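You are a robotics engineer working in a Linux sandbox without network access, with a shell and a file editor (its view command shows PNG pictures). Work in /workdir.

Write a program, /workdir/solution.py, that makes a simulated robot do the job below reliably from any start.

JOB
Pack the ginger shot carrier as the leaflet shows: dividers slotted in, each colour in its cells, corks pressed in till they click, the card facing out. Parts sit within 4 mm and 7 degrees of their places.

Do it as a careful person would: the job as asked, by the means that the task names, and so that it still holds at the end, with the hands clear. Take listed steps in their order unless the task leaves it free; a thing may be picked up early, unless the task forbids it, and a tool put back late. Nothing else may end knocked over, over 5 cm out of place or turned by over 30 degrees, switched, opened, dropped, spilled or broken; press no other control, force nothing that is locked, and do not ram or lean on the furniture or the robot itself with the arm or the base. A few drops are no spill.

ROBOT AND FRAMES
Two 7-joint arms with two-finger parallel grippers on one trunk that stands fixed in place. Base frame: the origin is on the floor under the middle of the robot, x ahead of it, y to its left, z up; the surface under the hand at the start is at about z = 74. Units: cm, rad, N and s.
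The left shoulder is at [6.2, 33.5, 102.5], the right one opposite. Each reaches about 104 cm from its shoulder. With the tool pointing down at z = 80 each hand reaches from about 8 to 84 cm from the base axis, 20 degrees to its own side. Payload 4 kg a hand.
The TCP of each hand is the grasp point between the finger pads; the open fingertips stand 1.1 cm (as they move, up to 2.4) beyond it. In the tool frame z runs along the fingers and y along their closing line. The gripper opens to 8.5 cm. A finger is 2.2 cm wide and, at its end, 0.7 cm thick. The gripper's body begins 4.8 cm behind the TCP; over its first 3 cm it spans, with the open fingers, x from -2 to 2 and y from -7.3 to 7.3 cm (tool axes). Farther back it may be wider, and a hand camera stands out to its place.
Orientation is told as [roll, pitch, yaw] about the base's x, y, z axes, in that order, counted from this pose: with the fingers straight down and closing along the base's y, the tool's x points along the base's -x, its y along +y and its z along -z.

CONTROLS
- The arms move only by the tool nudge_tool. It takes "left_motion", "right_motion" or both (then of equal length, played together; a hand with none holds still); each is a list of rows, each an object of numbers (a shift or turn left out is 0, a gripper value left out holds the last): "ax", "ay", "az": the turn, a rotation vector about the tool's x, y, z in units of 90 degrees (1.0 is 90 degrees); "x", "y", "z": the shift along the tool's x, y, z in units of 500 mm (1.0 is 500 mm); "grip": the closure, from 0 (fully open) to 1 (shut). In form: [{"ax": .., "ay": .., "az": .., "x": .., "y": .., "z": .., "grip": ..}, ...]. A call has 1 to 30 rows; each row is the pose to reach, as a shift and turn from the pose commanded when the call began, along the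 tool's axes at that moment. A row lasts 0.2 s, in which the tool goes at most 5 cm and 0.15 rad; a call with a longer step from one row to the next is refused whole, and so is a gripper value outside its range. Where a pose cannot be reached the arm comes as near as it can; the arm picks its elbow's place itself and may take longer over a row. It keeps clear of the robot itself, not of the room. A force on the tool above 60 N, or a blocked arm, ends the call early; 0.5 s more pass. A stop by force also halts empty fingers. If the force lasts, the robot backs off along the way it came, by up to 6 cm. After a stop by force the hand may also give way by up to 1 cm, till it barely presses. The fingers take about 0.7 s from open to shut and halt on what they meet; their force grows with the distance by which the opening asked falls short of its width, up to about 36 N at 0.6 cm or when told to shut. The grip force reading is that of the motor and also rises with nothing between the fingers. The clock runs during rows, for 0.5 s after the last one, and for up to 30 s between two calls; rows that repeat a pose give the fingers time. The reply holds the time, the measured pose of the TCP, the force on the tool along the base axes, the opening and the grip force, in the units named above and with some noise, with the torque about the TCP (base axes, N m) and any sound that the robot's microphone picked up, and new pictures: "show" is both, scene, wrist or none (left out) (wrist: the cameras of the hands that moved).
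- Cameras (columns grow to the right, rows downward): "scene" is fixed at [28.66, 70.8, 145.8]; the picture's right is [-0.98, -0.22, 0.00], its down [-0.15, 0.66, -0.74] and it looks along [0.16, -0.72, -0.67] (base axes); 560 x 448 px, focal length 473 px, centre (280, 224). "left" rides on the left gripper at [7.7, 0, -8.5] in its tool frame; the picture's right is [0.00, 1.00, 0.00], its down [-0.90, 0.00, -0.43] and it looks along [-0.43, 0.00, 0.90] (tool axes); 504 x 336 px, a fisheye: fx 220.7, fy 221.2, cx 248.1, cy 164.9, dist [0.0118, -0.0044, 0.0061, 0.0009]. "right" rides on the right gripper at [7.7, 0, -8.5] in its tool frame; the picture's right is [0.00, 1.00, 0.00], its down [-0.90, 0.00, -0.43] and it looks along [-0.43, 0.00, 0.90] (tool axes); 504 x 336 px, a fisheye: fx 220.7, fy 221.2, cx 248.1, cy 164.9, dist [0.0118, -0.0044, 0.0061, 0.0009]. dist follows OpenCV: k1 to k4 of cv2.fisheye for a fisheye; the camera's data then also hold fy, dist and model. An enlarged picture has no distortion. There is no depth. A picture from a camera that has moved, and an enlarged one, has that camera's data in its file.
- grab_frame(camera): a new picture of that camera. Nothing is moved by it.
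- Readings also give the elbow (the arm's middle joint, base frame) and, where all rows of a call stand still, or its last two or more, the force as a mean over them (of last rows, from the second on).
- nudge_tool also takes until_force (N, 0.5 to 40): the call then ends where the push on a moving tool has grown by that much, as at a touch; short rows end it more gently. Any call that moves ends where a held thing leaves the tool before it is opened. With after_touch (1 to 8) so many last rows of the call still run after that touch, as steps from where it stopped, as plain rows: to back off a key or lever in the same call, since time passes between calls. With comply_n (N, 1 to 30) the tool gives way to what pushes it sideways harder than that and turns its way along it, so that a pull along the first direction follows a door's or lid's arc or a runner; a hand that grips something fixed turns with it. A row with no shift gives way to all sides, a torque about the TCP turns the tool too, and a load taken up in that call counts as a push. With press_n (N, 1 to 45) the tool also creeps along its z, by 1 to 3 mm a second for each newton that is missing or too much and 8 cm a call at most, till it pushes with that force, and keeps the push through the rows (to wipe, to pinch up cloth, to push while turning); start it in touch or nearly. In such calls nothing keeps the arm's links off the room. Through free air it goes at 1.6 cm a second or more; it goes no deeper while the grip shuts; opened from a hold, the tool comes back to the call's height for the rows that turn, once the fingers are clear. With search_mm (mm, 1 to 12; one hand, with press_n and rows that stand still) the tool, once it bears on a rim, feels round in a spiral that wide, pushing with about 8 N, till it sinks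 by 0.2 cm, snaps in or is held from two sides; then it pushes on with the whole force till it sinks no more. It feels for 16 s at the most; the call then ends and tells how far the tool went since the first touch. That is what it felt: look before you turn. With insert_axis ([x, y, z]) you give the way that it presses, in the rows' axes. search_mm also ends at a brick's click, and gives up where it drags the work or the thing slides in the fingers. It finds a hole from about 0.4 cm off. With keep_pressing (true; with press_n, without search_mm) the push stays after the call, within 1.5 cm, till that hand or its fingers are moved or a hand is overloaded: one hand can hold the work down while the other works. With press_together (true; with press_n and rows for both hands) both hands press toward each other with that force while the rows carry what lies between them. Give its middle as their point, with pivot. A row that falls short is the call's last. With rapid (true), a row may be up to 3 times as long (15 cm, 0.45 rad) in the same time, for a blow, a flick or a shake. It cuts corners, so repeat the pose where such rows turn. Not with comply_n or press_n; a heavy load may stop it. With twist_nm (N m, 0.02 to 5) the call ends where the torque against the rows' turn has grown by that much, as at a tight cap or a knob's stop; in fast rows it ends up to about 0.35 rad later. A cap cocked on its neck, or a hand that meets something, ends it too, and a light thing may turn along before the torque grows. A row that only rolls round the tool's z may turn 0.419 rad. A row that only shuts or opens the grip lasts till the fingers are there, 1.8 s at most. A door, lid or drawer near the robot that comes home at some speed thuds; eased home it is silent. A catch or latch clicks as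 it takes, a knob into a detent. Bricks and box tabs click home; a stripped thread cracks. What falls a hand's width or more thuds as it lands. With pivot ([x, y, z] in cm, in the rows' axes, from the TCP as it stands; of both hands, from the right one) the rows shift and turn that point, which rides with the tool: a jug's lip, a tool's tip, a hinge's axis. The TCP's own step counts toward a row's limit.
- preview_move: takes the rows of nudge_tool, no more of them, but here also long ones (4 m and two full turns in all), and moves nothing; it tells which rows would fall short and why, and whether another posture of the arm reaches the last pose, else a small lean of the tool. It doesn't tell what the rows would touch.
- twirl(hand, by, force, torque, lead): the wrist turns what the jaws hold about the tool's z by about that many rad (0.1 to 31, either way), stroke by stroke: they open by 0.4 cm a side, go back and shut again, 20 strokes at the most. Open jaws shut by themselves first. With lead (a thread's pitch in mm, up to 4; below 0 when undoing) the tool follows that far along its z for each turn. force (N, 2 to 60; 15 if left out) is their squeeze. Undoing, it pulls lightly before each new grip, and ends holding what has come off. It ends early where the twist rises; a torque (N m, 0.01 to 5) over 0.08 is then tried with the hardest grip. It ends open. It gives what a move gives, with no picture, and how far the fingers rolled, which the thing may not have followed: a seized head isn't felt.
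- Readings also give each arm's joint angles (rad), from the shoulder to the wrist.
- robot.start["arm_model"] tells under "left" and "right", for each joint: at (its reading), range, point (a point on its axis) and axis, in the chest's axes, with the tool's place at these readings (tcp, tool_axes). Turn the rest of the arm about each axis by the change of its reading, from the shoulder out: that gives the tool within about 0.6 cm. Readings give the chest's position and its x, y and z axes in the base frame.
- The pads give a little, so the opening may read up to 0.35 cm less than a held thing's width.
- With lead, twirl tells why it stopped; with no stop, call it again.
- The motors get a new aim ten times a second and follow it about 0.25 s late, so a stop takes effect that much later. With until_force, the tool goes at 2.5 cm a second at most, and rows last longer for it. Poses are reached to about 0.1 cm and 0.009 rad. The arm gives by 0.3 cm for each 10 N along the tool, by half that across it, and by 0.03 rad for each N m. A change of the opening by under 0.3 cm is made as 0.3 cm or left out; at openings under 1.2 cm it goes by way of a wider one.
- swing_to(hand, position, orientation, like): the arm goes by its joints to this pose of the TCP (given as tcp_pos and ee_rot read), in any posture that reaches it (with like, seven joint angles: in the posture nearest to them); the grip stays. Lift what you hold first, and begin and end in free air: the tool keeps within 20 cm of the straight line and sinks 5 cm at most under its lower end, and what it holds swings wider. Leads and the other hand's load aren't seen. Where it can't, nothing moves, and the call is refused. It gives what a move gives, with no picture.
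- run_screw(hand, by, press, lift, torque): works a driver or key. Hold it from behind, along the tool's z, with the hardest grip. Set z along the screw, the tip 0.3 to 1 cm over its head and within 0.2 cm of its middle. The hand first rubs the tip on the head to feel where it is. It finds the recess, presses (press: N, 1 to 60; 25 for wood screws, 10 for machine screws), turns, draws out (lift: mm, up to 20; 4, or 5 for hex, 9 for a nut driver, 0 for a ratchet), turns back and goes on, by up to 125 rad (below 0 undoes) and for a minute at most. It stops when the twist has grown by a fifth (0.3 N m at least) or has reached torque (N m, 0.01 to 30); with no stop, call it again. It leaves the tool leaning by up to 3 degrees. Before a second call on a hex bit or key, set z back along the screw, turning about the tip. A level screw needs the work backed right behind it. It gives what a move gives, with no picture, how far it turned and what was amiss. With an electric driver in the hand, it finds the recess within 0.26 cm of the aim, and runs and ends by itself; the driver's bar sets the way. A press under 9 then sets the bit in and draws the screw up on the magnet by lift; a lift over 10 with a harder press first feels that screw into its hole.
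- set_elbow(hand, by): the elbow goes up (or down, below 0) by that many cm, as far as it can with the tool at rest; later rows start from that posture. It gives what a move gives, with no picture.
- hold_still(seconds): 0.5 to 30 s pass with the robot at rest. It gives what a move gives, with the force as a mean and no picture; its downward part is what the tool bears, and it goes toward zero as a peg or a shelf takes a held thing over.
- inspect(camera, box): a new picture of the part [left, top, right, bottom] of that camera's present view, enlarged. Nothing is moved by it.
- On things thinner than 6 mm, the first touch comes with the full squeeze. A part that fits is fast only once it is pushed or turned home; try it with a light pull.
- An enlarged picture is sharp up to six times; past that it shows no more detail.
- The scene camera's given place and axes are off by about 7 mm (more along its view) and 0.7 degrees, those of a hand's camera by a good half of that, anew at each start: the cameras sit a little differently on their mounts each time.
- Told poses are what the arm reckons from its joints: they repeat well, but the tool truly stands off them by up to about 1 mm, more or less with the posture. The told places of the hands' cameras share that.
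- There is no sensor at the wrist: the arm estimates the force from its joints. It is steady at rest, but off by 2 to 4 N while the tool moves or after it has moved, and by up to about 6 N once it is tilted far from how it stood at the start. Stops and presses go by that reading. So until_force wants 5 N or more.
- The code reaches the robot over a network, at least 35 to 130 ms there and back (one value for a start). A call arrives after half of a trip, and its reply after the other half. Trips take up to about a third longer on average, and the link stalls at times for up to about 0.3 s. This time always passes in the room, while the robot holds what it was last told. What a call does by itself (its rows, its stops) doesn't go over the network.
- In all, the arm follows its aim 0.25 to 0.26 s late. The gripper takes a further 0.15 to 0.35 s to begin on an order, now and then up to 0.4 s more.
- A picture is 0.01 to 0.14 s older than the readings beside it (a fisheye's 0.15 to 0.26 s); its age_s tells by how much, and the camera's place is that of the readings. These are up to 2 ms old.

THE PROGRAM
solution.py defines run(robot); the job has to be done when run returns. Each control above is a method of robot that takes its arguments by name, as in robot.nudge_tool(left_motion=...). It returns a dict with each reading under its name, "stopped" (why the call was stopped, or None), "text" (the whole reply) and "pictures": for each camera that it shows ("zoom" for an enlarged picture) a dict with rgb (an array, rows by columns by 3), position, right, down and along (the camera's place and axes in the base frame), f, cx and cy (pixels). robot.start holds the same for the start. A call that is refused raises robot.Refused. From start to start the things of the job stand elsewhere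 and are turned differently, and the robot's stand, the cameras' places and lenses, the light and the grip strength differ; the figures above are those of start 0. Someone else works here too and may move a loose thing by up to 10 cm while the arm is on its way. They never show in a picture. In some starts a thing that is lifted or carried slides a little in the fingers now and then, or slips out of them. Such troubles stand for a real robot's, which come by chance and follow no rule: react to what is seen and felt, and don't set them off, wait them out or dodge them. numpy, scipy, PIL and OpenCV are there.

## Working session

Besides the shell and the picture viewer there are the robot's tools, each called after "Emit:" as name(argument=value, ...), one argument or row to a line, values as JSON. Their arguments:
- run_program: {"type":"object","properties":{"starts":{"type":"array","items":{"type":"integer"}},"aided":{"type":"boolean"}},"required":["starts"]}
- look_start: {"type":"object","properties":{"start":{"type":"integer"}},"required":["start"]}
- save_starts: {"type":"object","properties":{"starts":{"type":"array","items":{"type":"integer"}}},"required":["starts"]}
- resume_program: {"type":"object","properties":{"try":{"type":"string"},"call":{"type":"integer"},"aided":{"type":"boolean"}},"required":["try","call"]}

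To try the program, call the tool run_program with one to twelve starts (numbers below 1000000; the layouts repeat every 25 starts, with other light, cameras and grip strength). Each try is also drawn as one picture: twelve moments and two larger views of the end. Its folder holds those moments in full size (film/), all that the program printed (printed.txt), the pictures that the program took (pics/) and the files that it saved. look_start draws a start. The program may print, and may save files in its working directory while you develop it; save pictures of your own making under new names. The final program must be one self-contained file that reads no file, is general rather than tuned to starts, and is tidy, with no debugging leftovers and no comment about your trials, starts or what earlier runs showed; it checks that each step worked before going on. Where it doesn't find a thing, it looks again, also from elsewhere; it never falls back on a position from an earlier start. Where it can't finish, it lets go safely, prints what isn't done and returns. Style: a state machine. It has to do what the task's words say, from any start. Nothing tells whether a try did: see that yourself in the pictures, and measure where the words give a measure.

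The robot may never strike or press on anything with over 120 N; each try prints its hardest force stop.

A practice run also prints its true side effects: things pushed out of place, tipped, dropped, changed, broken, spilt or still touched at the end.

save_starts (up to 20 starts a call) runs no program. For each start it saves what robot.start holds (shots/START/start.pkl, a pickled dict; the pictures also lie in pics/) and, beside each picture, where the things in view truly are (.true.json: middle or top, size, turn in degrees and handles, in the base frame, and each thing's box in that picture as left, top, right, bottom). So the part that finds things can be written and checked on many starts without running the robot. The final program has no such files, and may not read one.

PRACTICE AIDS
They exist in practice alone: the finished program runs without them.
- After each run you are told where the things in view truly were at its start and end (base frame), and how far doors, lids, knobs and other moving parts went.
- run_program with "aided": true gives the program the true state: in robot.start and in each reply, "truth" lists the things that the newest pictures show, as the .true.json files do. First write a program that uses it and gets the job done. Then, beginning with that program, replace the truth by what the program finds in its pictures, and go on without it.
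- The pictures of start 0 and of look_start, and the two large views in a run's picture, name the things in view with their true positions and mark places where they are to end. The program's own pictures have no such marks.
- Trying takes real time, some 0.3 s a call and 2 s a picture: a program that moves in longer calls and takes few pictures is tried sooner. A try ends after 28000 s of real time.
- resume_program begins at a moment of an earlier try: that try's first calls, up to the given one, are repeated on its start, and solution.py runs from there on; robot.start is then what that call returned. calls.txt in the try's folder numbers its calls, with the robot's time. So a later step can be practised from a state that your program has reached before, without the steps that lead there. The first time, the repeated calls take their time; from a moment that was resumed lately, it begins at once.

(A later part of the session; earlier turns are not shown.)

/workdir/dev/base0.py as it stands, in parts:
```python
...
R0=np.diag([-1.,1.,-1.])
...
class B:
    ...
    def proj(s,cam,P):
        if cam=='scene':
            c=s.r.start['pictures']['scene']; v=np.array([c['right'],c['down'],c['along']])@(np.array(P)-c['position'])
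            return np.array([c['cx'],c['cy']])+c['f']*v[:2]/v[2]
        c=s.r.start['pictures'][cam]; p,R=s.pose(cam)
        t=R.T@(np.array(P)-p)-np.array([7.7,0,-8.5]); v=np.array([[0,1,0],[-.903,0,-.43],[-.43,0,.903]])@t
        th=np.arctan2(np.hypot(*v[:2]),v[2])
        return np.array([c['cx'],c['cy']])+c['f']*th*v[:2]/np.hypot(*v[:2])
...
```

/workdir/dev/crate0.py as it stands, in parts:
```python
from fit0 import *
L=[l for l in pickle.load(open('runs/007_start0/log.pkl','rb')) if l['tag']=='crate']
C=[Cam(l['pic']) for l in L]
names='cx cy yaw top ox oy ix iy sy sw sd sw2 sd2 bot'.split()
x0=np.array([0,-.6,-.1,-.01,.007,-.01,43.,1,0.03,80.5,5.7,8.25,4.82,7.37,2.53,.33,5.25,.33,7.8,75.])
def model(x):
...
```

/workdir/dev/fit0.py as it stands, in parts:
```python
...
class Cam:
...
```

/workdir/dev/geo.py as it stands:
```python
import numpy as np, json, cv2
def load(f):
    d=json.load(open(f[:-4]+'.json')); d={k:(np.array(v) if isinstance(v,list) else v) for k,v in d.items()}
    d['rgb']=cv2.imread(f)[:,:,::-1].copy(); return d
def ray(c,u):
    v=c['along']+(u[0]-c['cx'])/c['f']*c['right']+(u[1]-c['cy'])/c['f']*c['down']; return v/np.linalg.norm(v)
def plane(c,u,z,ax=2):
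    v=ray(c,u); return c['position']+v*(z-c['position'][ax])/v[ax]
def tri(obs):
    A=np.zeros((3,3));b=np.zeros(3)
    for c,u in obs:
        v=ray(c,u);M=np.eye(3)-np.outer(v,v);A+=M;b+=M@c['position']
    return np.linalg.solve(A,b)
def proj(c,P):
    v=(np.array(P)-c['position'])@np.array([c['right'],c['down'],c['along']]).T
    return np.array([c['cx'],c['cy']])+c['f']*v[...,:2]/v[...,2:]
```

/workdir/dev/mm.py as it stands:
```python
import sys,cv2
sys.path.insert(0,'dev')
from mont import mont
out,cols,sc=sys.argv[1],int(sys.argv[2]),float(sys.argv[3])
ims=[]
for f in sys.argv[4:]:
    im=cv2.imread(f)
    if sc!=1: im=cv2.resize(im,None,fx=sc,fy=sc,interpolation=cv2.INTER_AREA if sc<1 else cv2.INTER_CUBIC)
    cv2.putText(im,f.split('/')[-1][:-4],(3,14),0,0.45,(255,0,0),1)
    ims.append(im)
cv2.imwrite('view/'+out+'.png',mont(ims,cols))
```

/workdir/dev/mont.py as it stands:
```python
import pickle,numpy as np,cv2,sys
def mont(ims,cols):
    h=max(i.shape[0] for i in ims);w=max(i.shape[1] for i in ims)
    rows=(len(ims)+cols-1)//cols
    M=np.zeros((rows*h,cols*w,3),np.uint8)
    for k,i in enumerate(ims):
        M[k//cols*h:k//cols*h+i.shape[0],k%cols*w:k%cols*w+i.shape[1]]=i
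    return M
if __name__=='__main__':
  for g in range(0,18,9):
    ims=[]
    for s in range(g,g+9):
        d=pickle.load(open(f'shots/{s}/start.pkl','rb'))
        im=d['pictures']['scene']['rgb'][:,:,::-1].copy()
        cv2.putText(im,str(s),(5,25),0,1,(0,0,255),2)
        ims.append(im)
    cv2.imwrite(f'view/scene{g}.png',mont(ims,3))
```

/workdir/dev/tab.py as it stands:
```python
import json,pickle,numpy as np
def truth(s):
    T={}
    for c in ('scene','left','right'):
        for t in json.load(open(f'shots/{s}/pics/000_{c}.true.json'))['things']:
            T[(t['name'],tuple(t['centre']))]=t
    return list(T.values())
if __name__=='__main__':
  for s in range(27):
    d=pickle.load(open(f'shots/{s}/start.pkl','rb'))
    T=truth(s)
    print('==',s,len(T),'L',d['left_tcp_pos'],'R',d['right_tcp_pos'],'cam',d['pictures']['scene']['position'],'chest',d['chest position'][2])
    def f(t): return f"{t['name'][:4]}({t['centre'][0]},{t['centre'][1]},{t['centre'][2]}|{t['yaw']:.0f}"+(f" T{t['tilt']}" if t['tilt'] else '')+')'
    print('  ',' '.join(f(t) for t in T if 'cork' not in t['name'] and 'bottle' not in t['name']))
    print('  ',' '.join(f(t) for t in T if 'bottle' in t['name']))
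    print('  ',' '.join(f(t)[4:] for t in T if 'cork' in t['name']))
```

View /workdir/view/a.png

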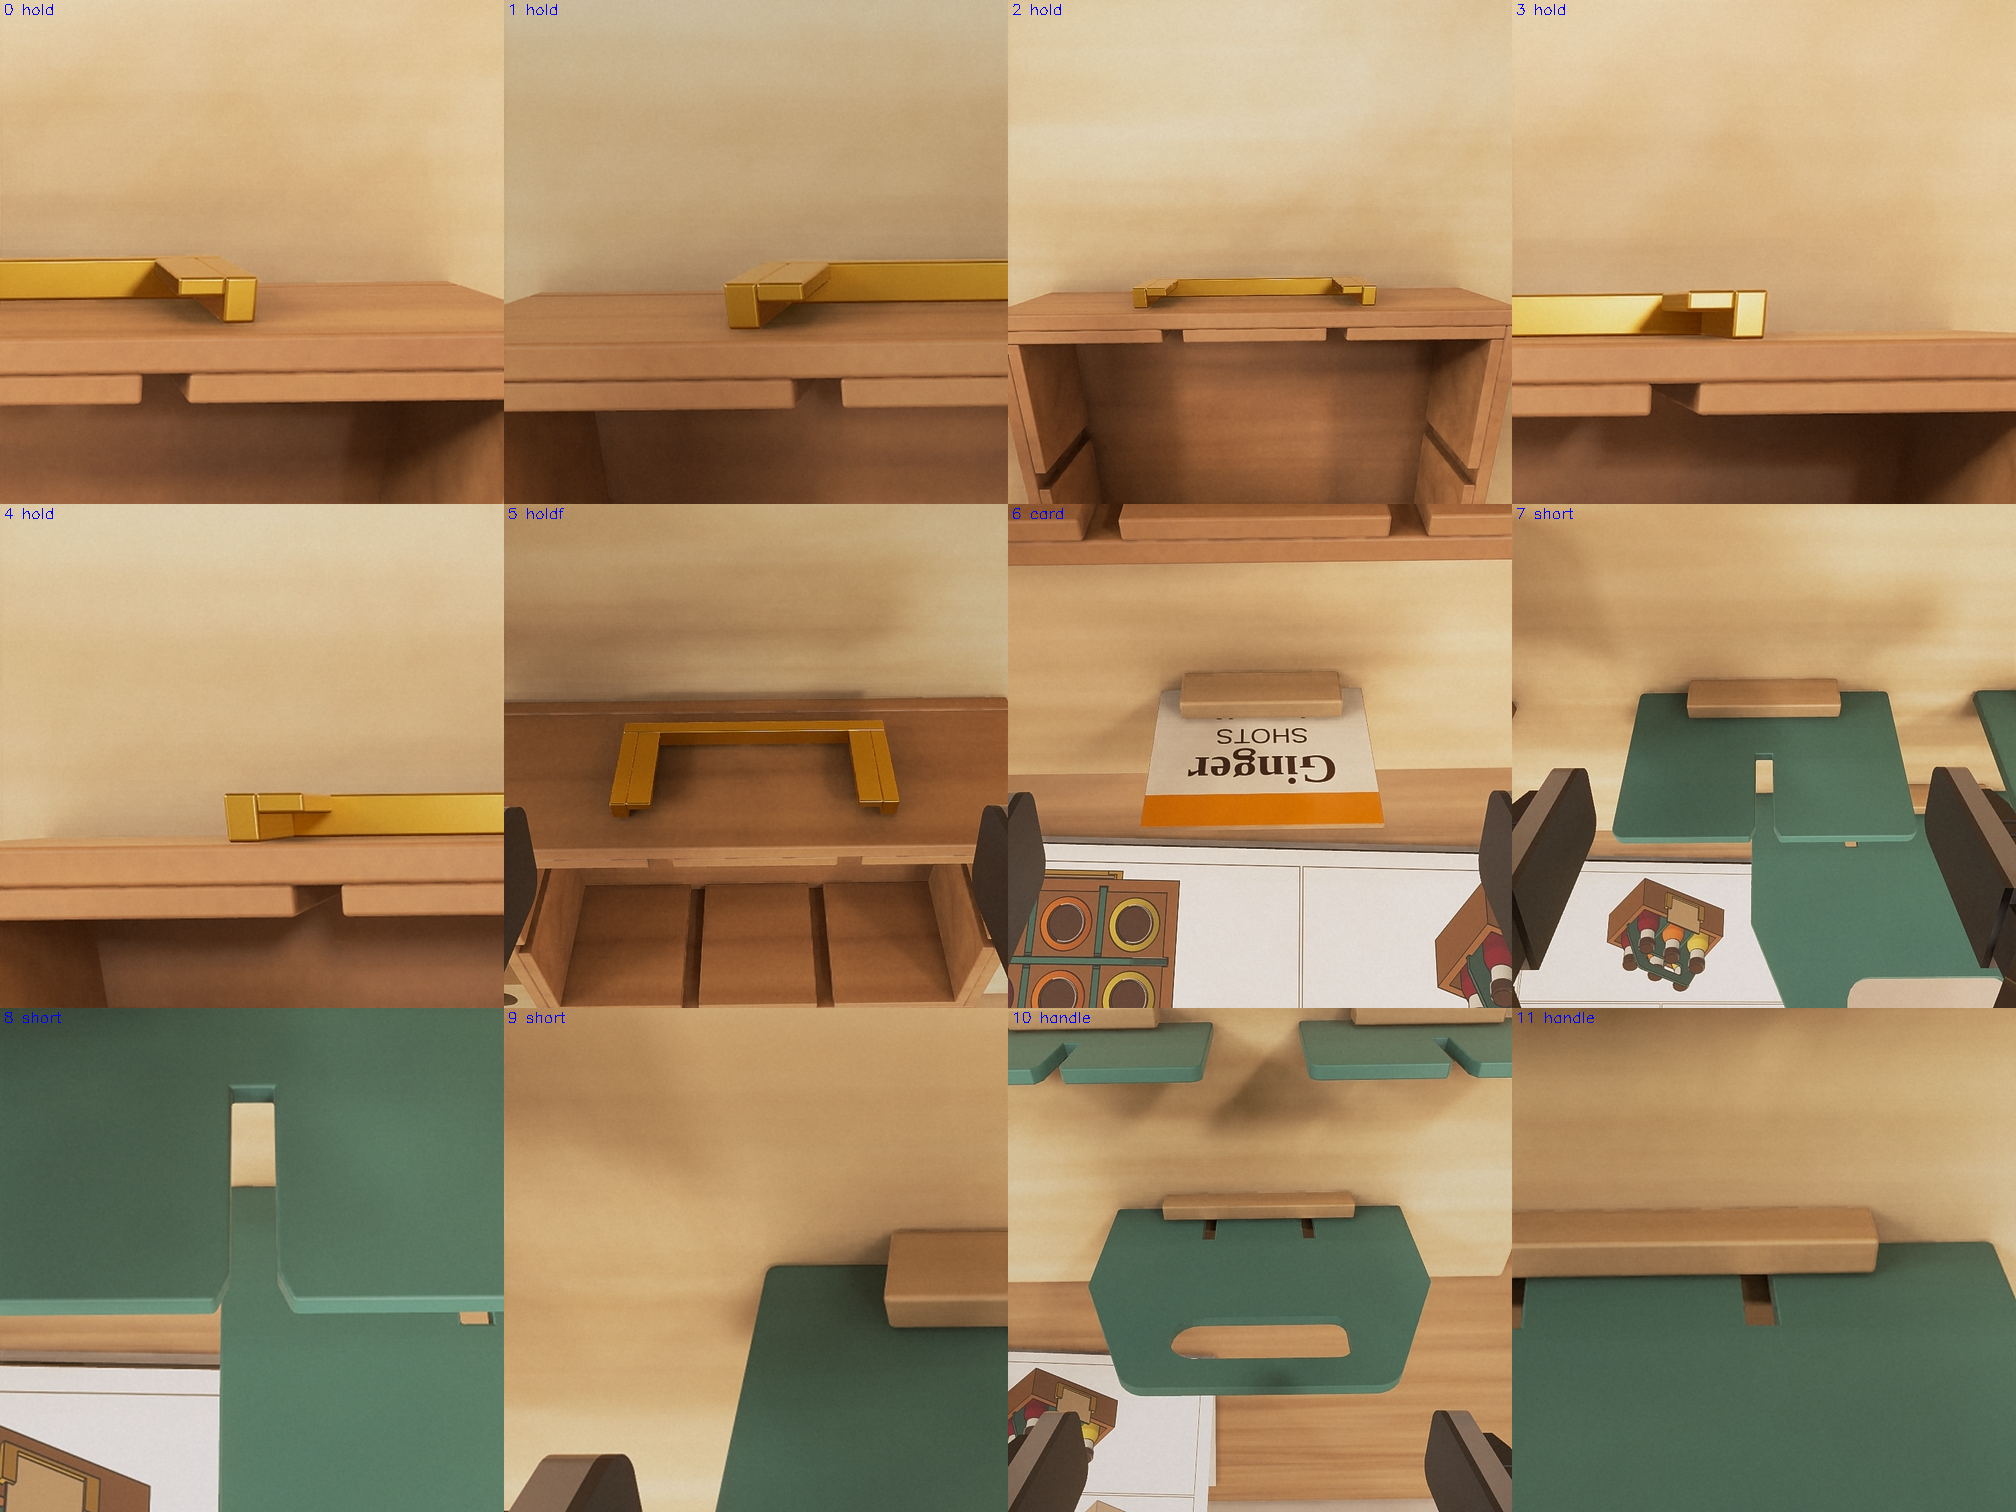

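View /workdir/view/b.png

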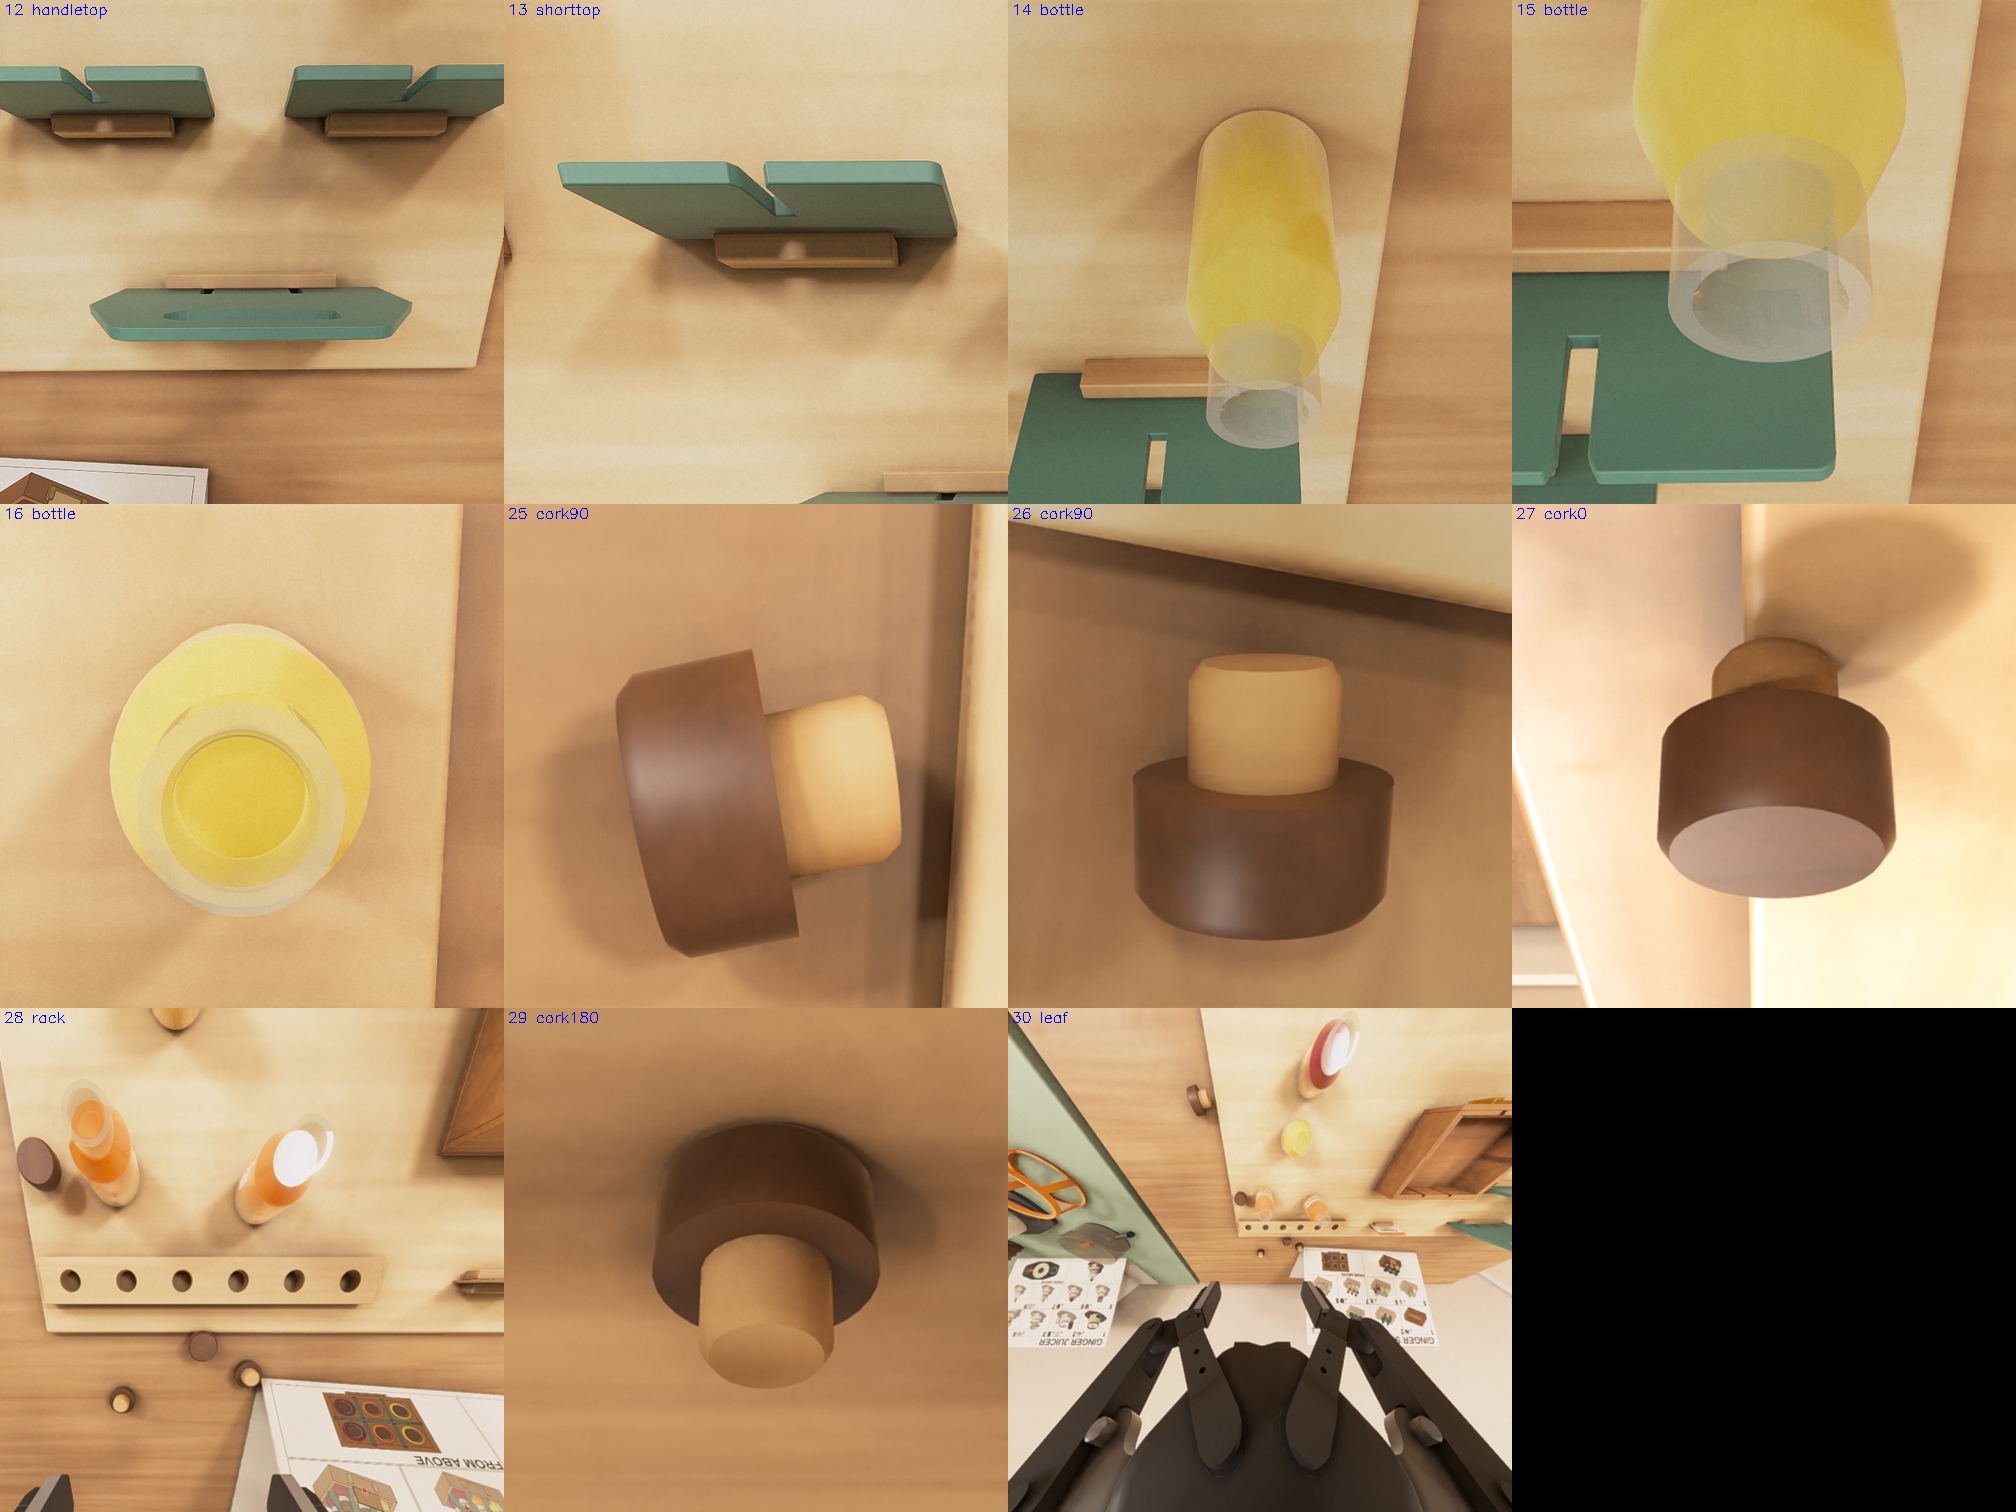

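```bash
cd /workdir; cp dev/he0.npy dev/heL.npy; sed 's/007_start0/008_start0/; s/he0.npy/heR.npy/; s/x0=np.array(\[0,-.6,-.1,-.01,.007,-.01/x0=np.array([0,0,0,0,0,0/; s/43.,1,0.03/43.,1,0.0/; s/view\/a.png/view\/c.png/' dev/crate0.py > dev/crate1.py; python3 dev/crate1.py | tail -10; cat > dev/meas.py <<'E'
from fit0 import *
np.set_printoptions(precision=2)
L=pickle.load(open('runs/008_start0/log.pkl','rb'))
H={'left':np.load('dev/heL.npy'),'right':np.load('dev/heR.npy')}
def ray(i,u): return Cam(L[i]['pic']).ray((u[0]%504,u[1]%504),H[L[i]['cam']])
def pl(i,ax,v,*us):
    out=[]
    for u in us:
        o,d=ray(i,u); out.append(o+d*(v-o[ax])/d[ax])
    return np.array(out)
def tri(*obs):
    A=np.zeros((3,3));b=np.zeros(3)
    for i,u in obs:
        o,v=ray(i,u);M=np.eye(3)-np.outer(v,v);A+=M;b+=M@o
    return np.linalg.solve(A,b)
def P(n,a): print(n,' '.join(str(x) for x in np.atleast_2d(a)))
if __name__=='__main__':
  P('holder corner',tri((0,(256,279)),(3,(1766,290)),(5,(899,802))))
  P('holder corner',tri((1,(724,284)),(4,(226,794)),(5,(610,804))))
  P('holder front',pl(5,0,36.55,(610,804),(650,804),(859,802),(899,802),(625,722),(883,720),(660,732),(850,731)))
  P('holder top',pl(3,2,78.9,(1766,290),(1763,338),(1734,338),(1734,308),(1689,308),(1689,291)))
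  P('holder top',pl(4,2,78.9,(226,794),(229,841),(258,841),(258,812),(302,812),(302,794)))
  P('card',pl(6,0,57.4,(1141,825),(1384,822),(1145,795),(1160,690),(1362,688),(1180,717),(1342,717)))
  P('cardstand',pl(6,2,75,(1183,673),(1340,671)))
  P('short',pl(7,0,47.75,(1613,835),(1916,833),(1641,694),(1888,692),(1755,753),(1773,753),(1688,717),(1841,716)))
  P('shortnotch',pl(8,0,47.75,(229,1085),(277,1085),(228,1275),(279,1275),(216,1299),(295,1299)))
  P('shortcorner',pl(9,0,47.75,(765,1275),(772,1266),(716,1510),(880,1264)))
  P('shortstand',pl(7,2,75,(1690,681),(1839,679)))
  P('handle',pl(10,0,56.75,(1119,1210),(1400,1206),(1089,1286),(1431,1281),(1121,1380),(1142,1388),(1380,1385),(1401,1376),(1171,1346),(1195,1326),(1200,1358),(1345,1355),(1203,1239),(1215,1239),(1303,1238),(1314,1238),(1163,1219),(1355,1217)))
  P('hstand',pl(10,2,75,(1165,1195),(1353,1192)))
  P('mouth',pl(16,2,84.2,(139,818),(345,818),(241,918),(241,722),(161,815),(321,815)))
  P('mouth',pl(15,2,84.2,(1668,300),(1872,300),(1770,362),(1692,298),(1849,298)))
  P('bottle side',pl(14,0,38.2,(1199,160),(1327,160),(1186,300),(1341,300),(1210,365),(1318,365),(1206,412),(1322,412)))
  P('cork',pl(25,2,75.4,(752,650),(799,936),(632,675),(616,700),(668,945),(690,957),(765,715),(862,696),(884,707),(901,835),(886,860),(793,876)))
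  P('cork',pl(26,2,75.4,(1133,778),(1394,778),(1136,895),(1387,895),(1188,685),(1342,685),(1199,662),(1331,662),(1189,778),(1338,778)))
  P('rack',pl(28,2,76.5,(41,1258),(386,1257),(48,1304),(377,1303),(70,1280),(126,1280),(351,1280),(116,1280),(136,1280)))
  P('rack',tri((28,(70,1280)),(30,(1248,1227))));P('rack',tri((28,(351,1280)),(30,(1338,1227))))
  P('leaf',pl(28,2,74.1,(260,1379),(503,1397),(231,1510)))
  P('board',pl(28,2,75,(47,1331),(500,1333)))
E
python3 dev/meas.py
```

```text
3 0.181 2186 [-0.145 -0.03  -0.386] [ 0.345  0.096 -0.021]
{'cx': 42.993, 'cy': 1.018, 'yaw': 0.0, 'top': 80.5, 'ox': 5.728, 'oy': 8.284, 'ix': 4.853, 'iy': 7.399, 'sy': 2.547, 'sw': 0.318, 'sd': 5.258, 'sw2': 0.313, 'sd2': 7.801, 'bot': 74.906}
[-0.01   0.014  0.005  0.001] 0.23
[ 0.003 -0.026 -0.009 -0.001] 0.15
[ 0.001 -0.006 -0.003 -0.   ] 0.25
[-0.     0.013  0.01   0.   ] 0.14
[-0.001 -0.005 -0.002  0.001] 0.12
[-0.006 -0.014  0.003  0.   ] 0.18
[0.003 0.01  0.012 0.001] 0.15
[ 0.015  0.01  -0.011  0.   ] 0.17
holder corner [36.6   4.87 79.66]
holder corner [36.6  -2.84 79.64]
holder front [36.55 -2.84 79.67] [36.55 -1.78 79.69] [36.55  3.78 79.69] [36.55  4.84 79.7 ] [36.55 -2.88 76.69] [36.55  4.87 76.71] [36.55 -1.79 77.11] [36.55  3.83 77.14]
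holder top [36.6   5.05 78.9 ] [37.23  5.06 78.9 ] [37.22  4.64 78.9 ] [36.83  4.61 78.9 ] [36.82  3.96 78.9 ] [36.6   3.95 78.9 ]
holder top [36.6 -3.  78.9] [37.22 -3.03 78.9 ] [37.22 -2.61 78.9 ] [36.84 -2.57 78.9 ] [36.85 -1.94 78.9 ] [36.61 -1.91 78.9 ]
card [57.4  -2.17 80.13] [57.4   4.37 80.14] [57.4  -2.19 79.16] [57.4  -2.24 75.02] [57.4   4.4  75.05] [57.4  -1.47 76.23] [57.4   3.62 76.32]
cardstand [56.66 -1.41 75.  ] [56.66  3.63 75.  ]
short [47.75 15.05 81.15] [47.75 25.15 81.16] [47.75 15.   75.17] [47.75 25.27 75.17] [47.75 19.76 78.04] [47.75 20.44 78.05] [47.75 17.07 76.36] [47.75 23.18 76.37]
shortnotch [47.75 19.76 78.04] [47.75 20.47 78.05] [47.75 19.77 80.92] [47.75 20.44 80.92] [47.75 19.62 81.24] [47.75 20.64 81.25]
shortcorner [47.75 14.97 75.33] [47.75 15.06 75.15] [47.75 14.98 79.51] [47.75 16.83 75.12]
shortstand [47.14 17.1  75.  ] [47.09 23.18 75.  ]
handle [56.75 19.41 75.09] [56.75 34.82 75.03] [56.75 19.42 81.61] [56.75 34.82 81.54] [56.75 21.99 87.08] [56.75 22.83 87.46] [56.75 31.44 87.44] [56.75 32.29 87.03] [56.75 23.61 85.38] [56.75 24.45 84.27] [56.75 24.81 86.03] [56.75 30.37 85.96] [56.75 24.26 77.99] [56.75 24.87 78.  ] [56.75 29.3  78.01] [56.75 29.86 78.02] [56.75 21.97 76.06] [56.75 32.2  76.1 ]
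hstand [55.92 22.04 75.  ] [55.88 32.15 75.  ]
mouth [38.16 36.84 84.2 ] [38.18 39.32 84.2 ] [39.38 38.05 84.2 ] [37.08 38.08 84.2 ] [38.13 37.1  84.2 ] [38.15 39.03 84.2 ]
mouth [38.03 36.89 84.2 ] [38.07 39.37 84.2 ] [39.41 38.12 84.2 ] [38.   37.19 84.2 ] [38.03 39.09 84.2 ]
bottle side [38.2  36.21 74.68] [38.2  40.04 74.75] [38.2  36.21 80.59] [38.2  40.04 80.65] [38.2 36.9 82.7] [38.2  39.36 82.73] [38.2  36.87 84.03] [38.2  39.38 84.06]
cork [ 35.03 -42.3   75.4 ] [ 37.76 -41.8   75.4 ] [ 35.25 -43.51  75.4 ] [ 35.47 -43.68  75.4 ] [ 37.85 -43.24  75.4 ] [ 37.98 -43.    75.4 ] [ 35.6  -42.18  75.4 ] [ 35.43 -41.19  75.4 ] [ 35.53 -40.97  75.4 ] [ 36.74 -40.74  75.4 ] [ 36.98 -40.88  75.4 ] [ 37.14 -41.88  75.4 ]
cork [ 34.99 -42.24  75.4 ] [ 37.75 -41.76  75.4 ] [ 35.24 -43.53  75.4 ] [ 38.01 -43.05  75.4 ] [ 35.39 -41.19  75.4 ] [ 36.97 -40.91  75.4 ] [ 35.46 -40.94  75.4 ] [ 36.8  -40.71  75.4 ] [ 35.58 -42.14  75.4 ] [ 37.16 -41.87  75.4 ]
rack [ 55.79 -38.69  76.5 ] [55.68 -9.97 76.5 ] [ 59.33 -38.74  76.5 ] [59.21 -9.61 76.5 ] [ 57.42 -36.52  76.5 ] [ 57.42 -31.72  76.5 ] [ 57.39 -12.41  76.5 ] [ 57.42 -32.57  76.5 ] [ 57.42 -30.86  76.5 ]
rack [ 57.42 -36.54  76.4 ]
rack [ 57.32 -12.12  76.62]
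leaf [ 66.86 -18.2   74.1 ] [68.89  9.01 74.1 ] [ 85.07 -19.56  74.1 ]
board [ 61.82 -39.85  75.  ] [61.96  4.26 75.  ]
```

```bash
cd /workdir
cat > dev/rect.py <<'E'
import pickle,cv2,numpy as np,sys
sys.path.insert(0,'dev')
from tab import truth
from mont import mont
from geo import proj
ims=[];ims2=[]
for s in (0,1,3,6,7,9,10,12,13,16,19,22):
    d=pickle.load(open(f'shots/{s}/start.pkl','rb')); c=d['pictures']['scene']
    card=[t for t in truth(s) if 'card' in t['name']][0]['centre']; C=np.array([card[0]-14.5,card[1],0])
    X,Y=np.meshgrid(np.arange(65,-35,-.25),np.arange(70,-100,-.25),indexing='ij')
    u=proj(c,np.stack([X,Y,X*0+74.5],-1)+C).astype(np.float32)
    im=cv2.remap(c['rgb'][:,:,::-1],u[...,0]-.5,u[...,1]-.5,cv2.INTER_LINEAR)
    f=lambda x,y:(int((70-y)*4),int((65-x)*4))
    for x,y,a,b in((0,0,19,41),(14.5,-25.25,1.8,14.45),(0,0,5.75,8.3)): cv2.rectangle(im,f(x-a,y-b),f(x+a,y+b),(255,0,0),1)
    cv2.line(im,f(23.86,-19.2),f(27,22.7),(0,0,255),1)
    for y in range(-100,70,10): cv2.circle(im,f(-30,y),2,(0,255,0),-1)
    cv2.putText(im,str(s),(5,25),0,1,(0,0,255),2); ims.append(im)
cv2.imwrite('view/a.png',mont(ims,3))
E
python3 dev/rect.py
```

```text
(no output)
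```

View /workdir/view/a.png

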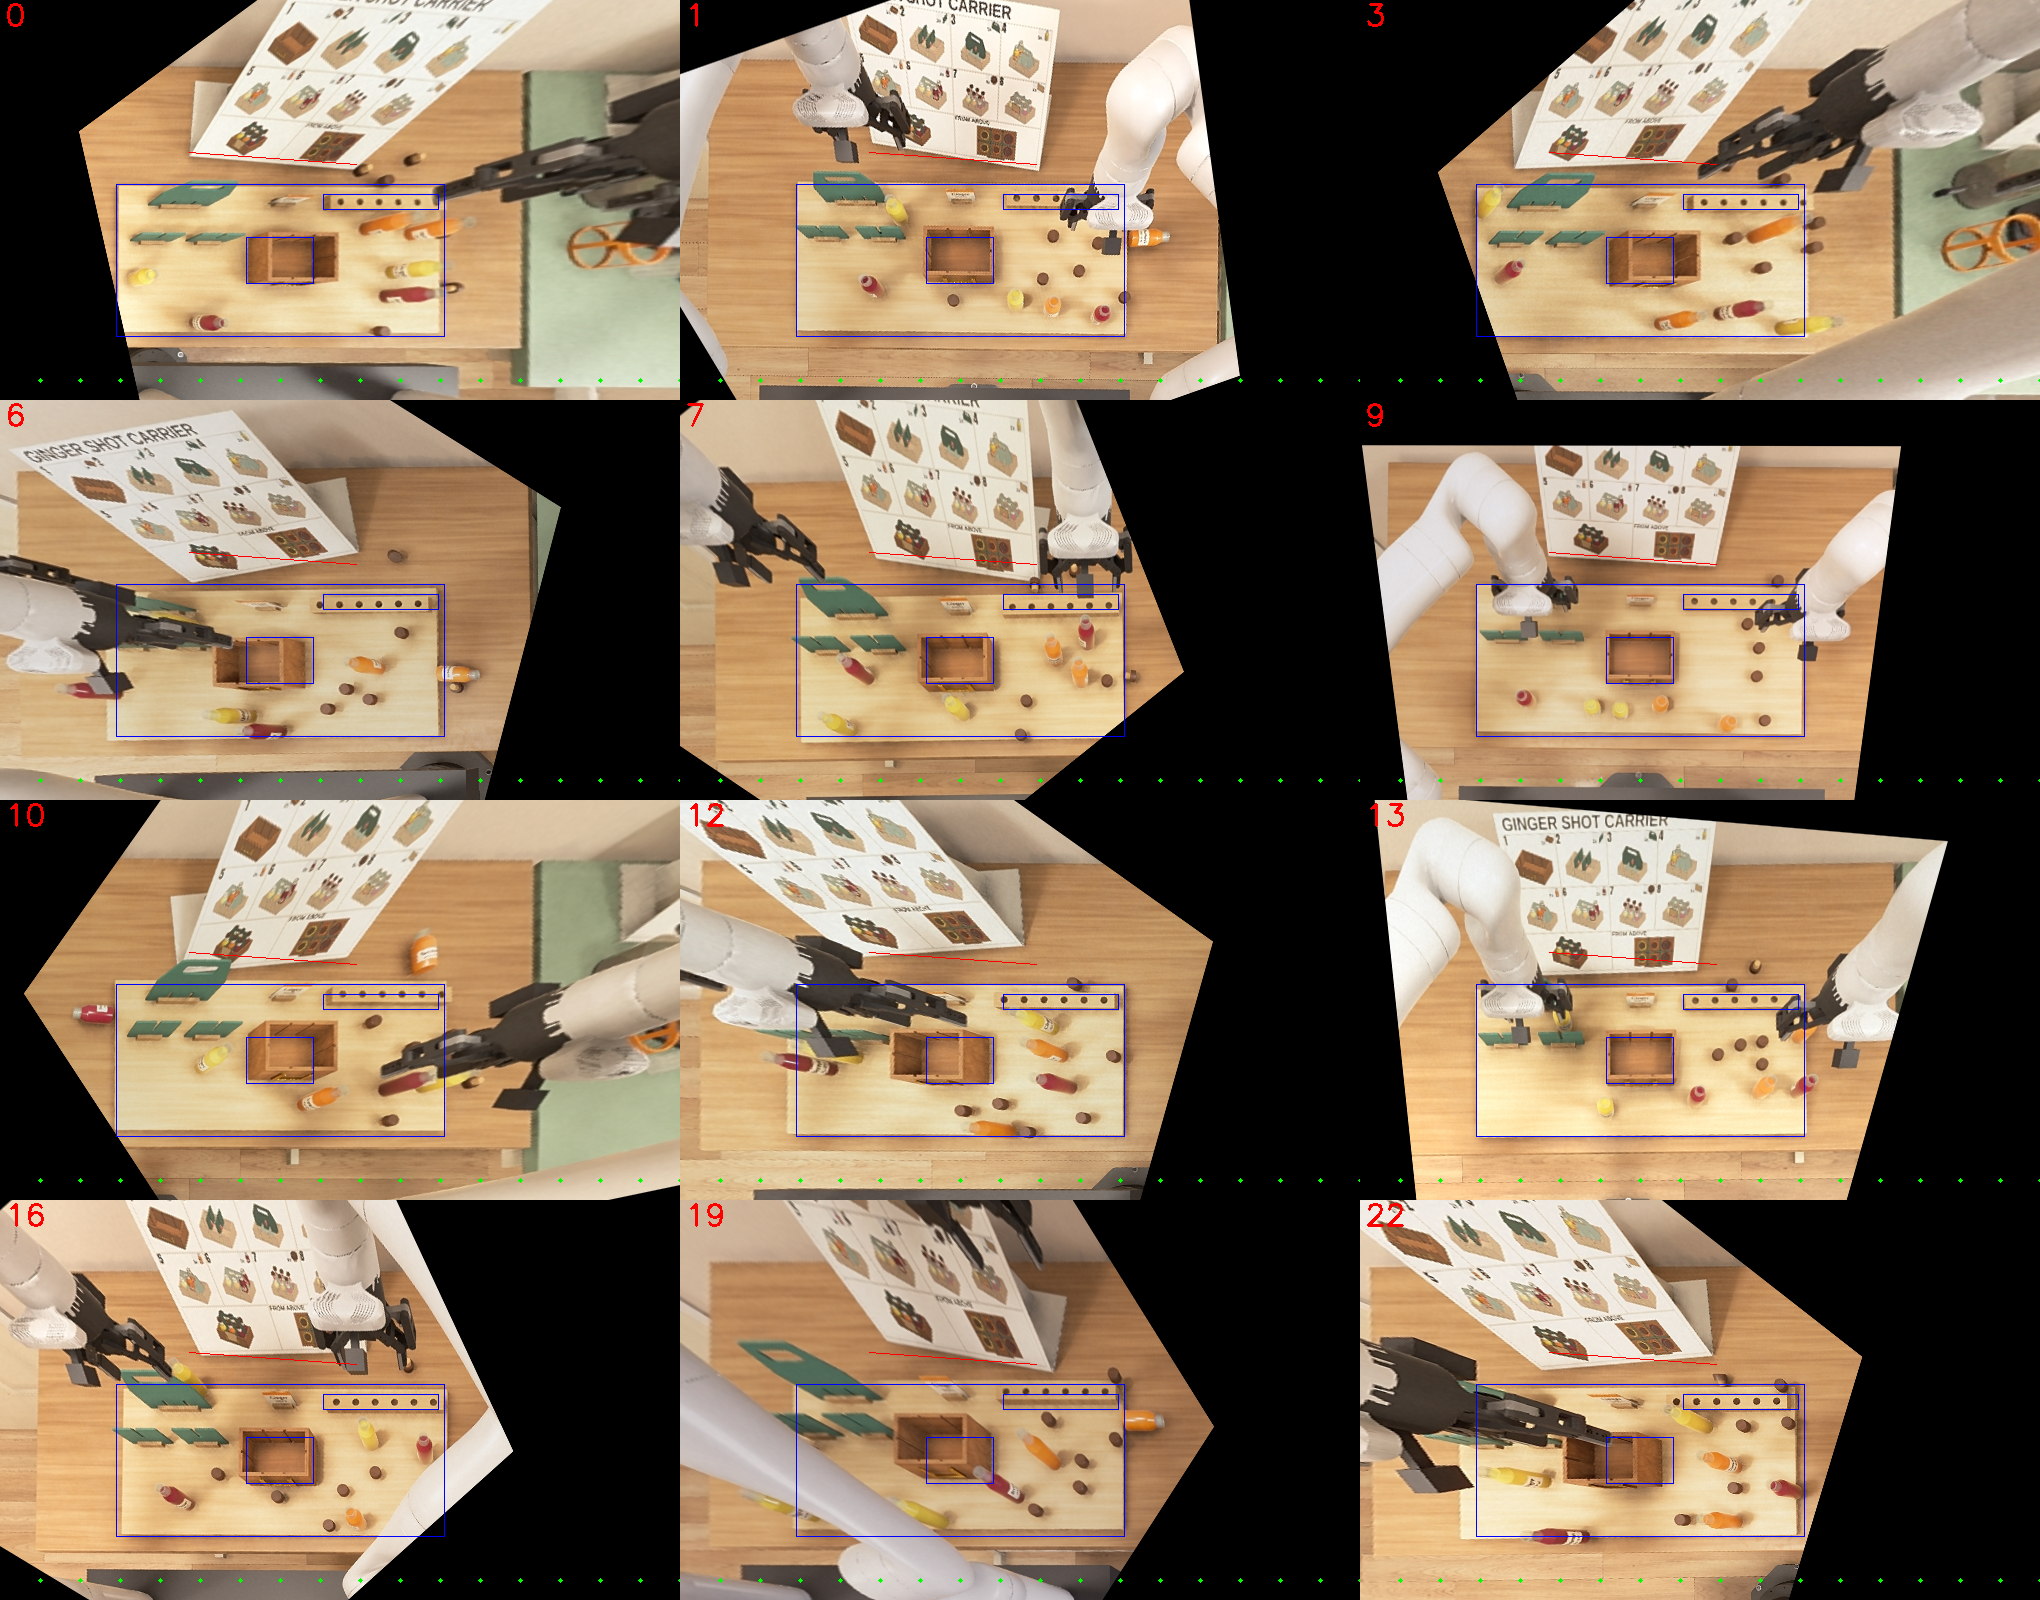

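```bash
cd /workdir; cat > dev/meas2.py <<'E'
from fit0 import *
from geo import load
import geo
np.set_printoptions(precision=1)
L=[l for l in pickle.load(open('runs/006_start0/log.pkl','rb')) if l['tag']=='hand']
h=np.load('dev/heL.npy'); R0=np.diag([-1.,1,-1])
ims=[]
for i in (0,3,2,4,5):
    l=L[i]; c=Cam(l['pic']); p=np.array(l['state']['right_tcp_pos']); R=Rot.from_euler('xyz',l['state']['right_ee_rot']).as_matrix()@R0
    print(i,R.T@(c.o-p))
# rectify onto tool planes
def rect(i,ax,val,zr=(-22,4),ar=(-13,13),s=24):
    l=L[i]; c=Cam(l['pic']); p=np.array(l['state']['right_tcp_pos']); R=Rot.from_euler('xyz',l['state']['right_ee_rot']).as_matrix()@R0
    Z,A=np.meshgrid(np.arange(*zr,1/s),np.arange(*ar,1/s),indexing='ij')
    P=np.stack([A,A*0+val,Z] if ax==0 else [A*0+val,A,Z],-1)@R.T+p
    u=c.proj(P,h).astype(np.float32)-.5
    im=cv2.remap((255*(c.im/255)**.55).astype(np.uint8)[:,:,::-1],u[...,0],u[...,1],cv2.INTER_CUBIC)
    for z in range(zr[0],zr[1],2):
        for a in range(ar[0]+ar[0]%2,ar[1],2): cv2.circle(im,((a-ar[0])*s,(z-zr[0])*s),2 if a*z==0 else 1,(0,0,255),-1)
    return im
cv2.imwrite('view/a.png',mont([rect(0,0,0),rect(5,0,0),rect(3,1,2)],3))
E
python3 dev/meas2.py
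```

```text
0 [  7.4  32.1 -23.7]
3 [ 32.4  -7.5 -23.4]
2 [ 32.4  -7.5 -23.5]
4 [ -7.4 -32.1 -23.7]
5 [ -7.4 -32.1 -23.7]
```

View /workdir/view/a.png

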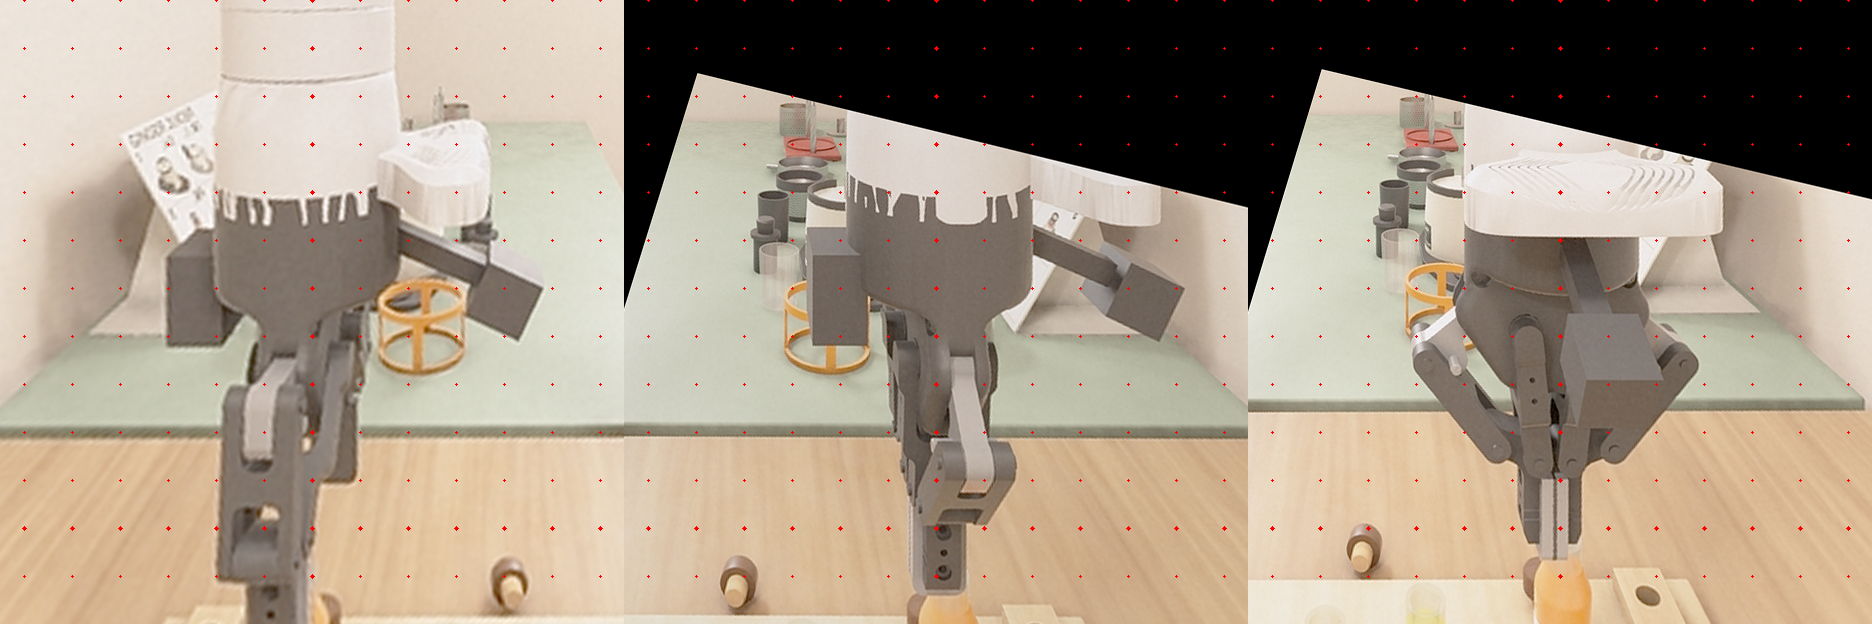

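```bash
cd /workdir; cat > dev/meas3.py <<'E'
import sys;sys.path.insert(0,'dev')
from geo import *
from scipy.optimize import least_squares
import pickle
for s,U in ((0,[(125,307),(8,183),(140,76),(210,175)]),(7,[(292,134),(345,16),(498,91),(454,233)]),(6,[(304,139),(361,38),(469,124),(389,246)]),(16,[(294,131),(341,18),None,None])):
    c=pickle.load(open(f'shots/{s}/start.pkl','rb'))['pictures']['scene']
    if U[2] is None: continue
    def pts(x):
        X,Y,yaw,W,H,lean=x; a=np.array([-np.sin(yaw),np.cos(yaw),0]); n=np.array([np.cos(yaw),np.sin(yaw),0]); up=n*np.sin(lean)+[0,0,np.cos(lean)]; o=np.array([X,Y,74.1])
        return np.array([o+a*W/2,o+a*W/2+up*H,o-a*W/2+up*H,o-a*W/2])
    r=least_squares(lambda x:(proj(c,pts(x))-U).ravel(),[68,0,0,42,30,.4]); print(r.x.round(2),r.fun.round(1))
E
python3 dev/meas3.py
```

```text
[68.24  1.9  -0.07 42.09 29.26  0.52] [-0.6 -1.8  0.3  2.  -0.7 -2.4  1.   2. ]
[ 7.384e+01  6.450e+00 -2.000e-02  3.913e+01  2.886e+01  4.700e-01] [  4.5   4.6  -6.5   0.8  13.3   4.5 -12.8 -10. ]
[66.45  2.4   0.21 40.48 31.06  0.5 ] [-0.5  2.9  0.2 -3.   0.1  2.9  0.1 -2.9]
```

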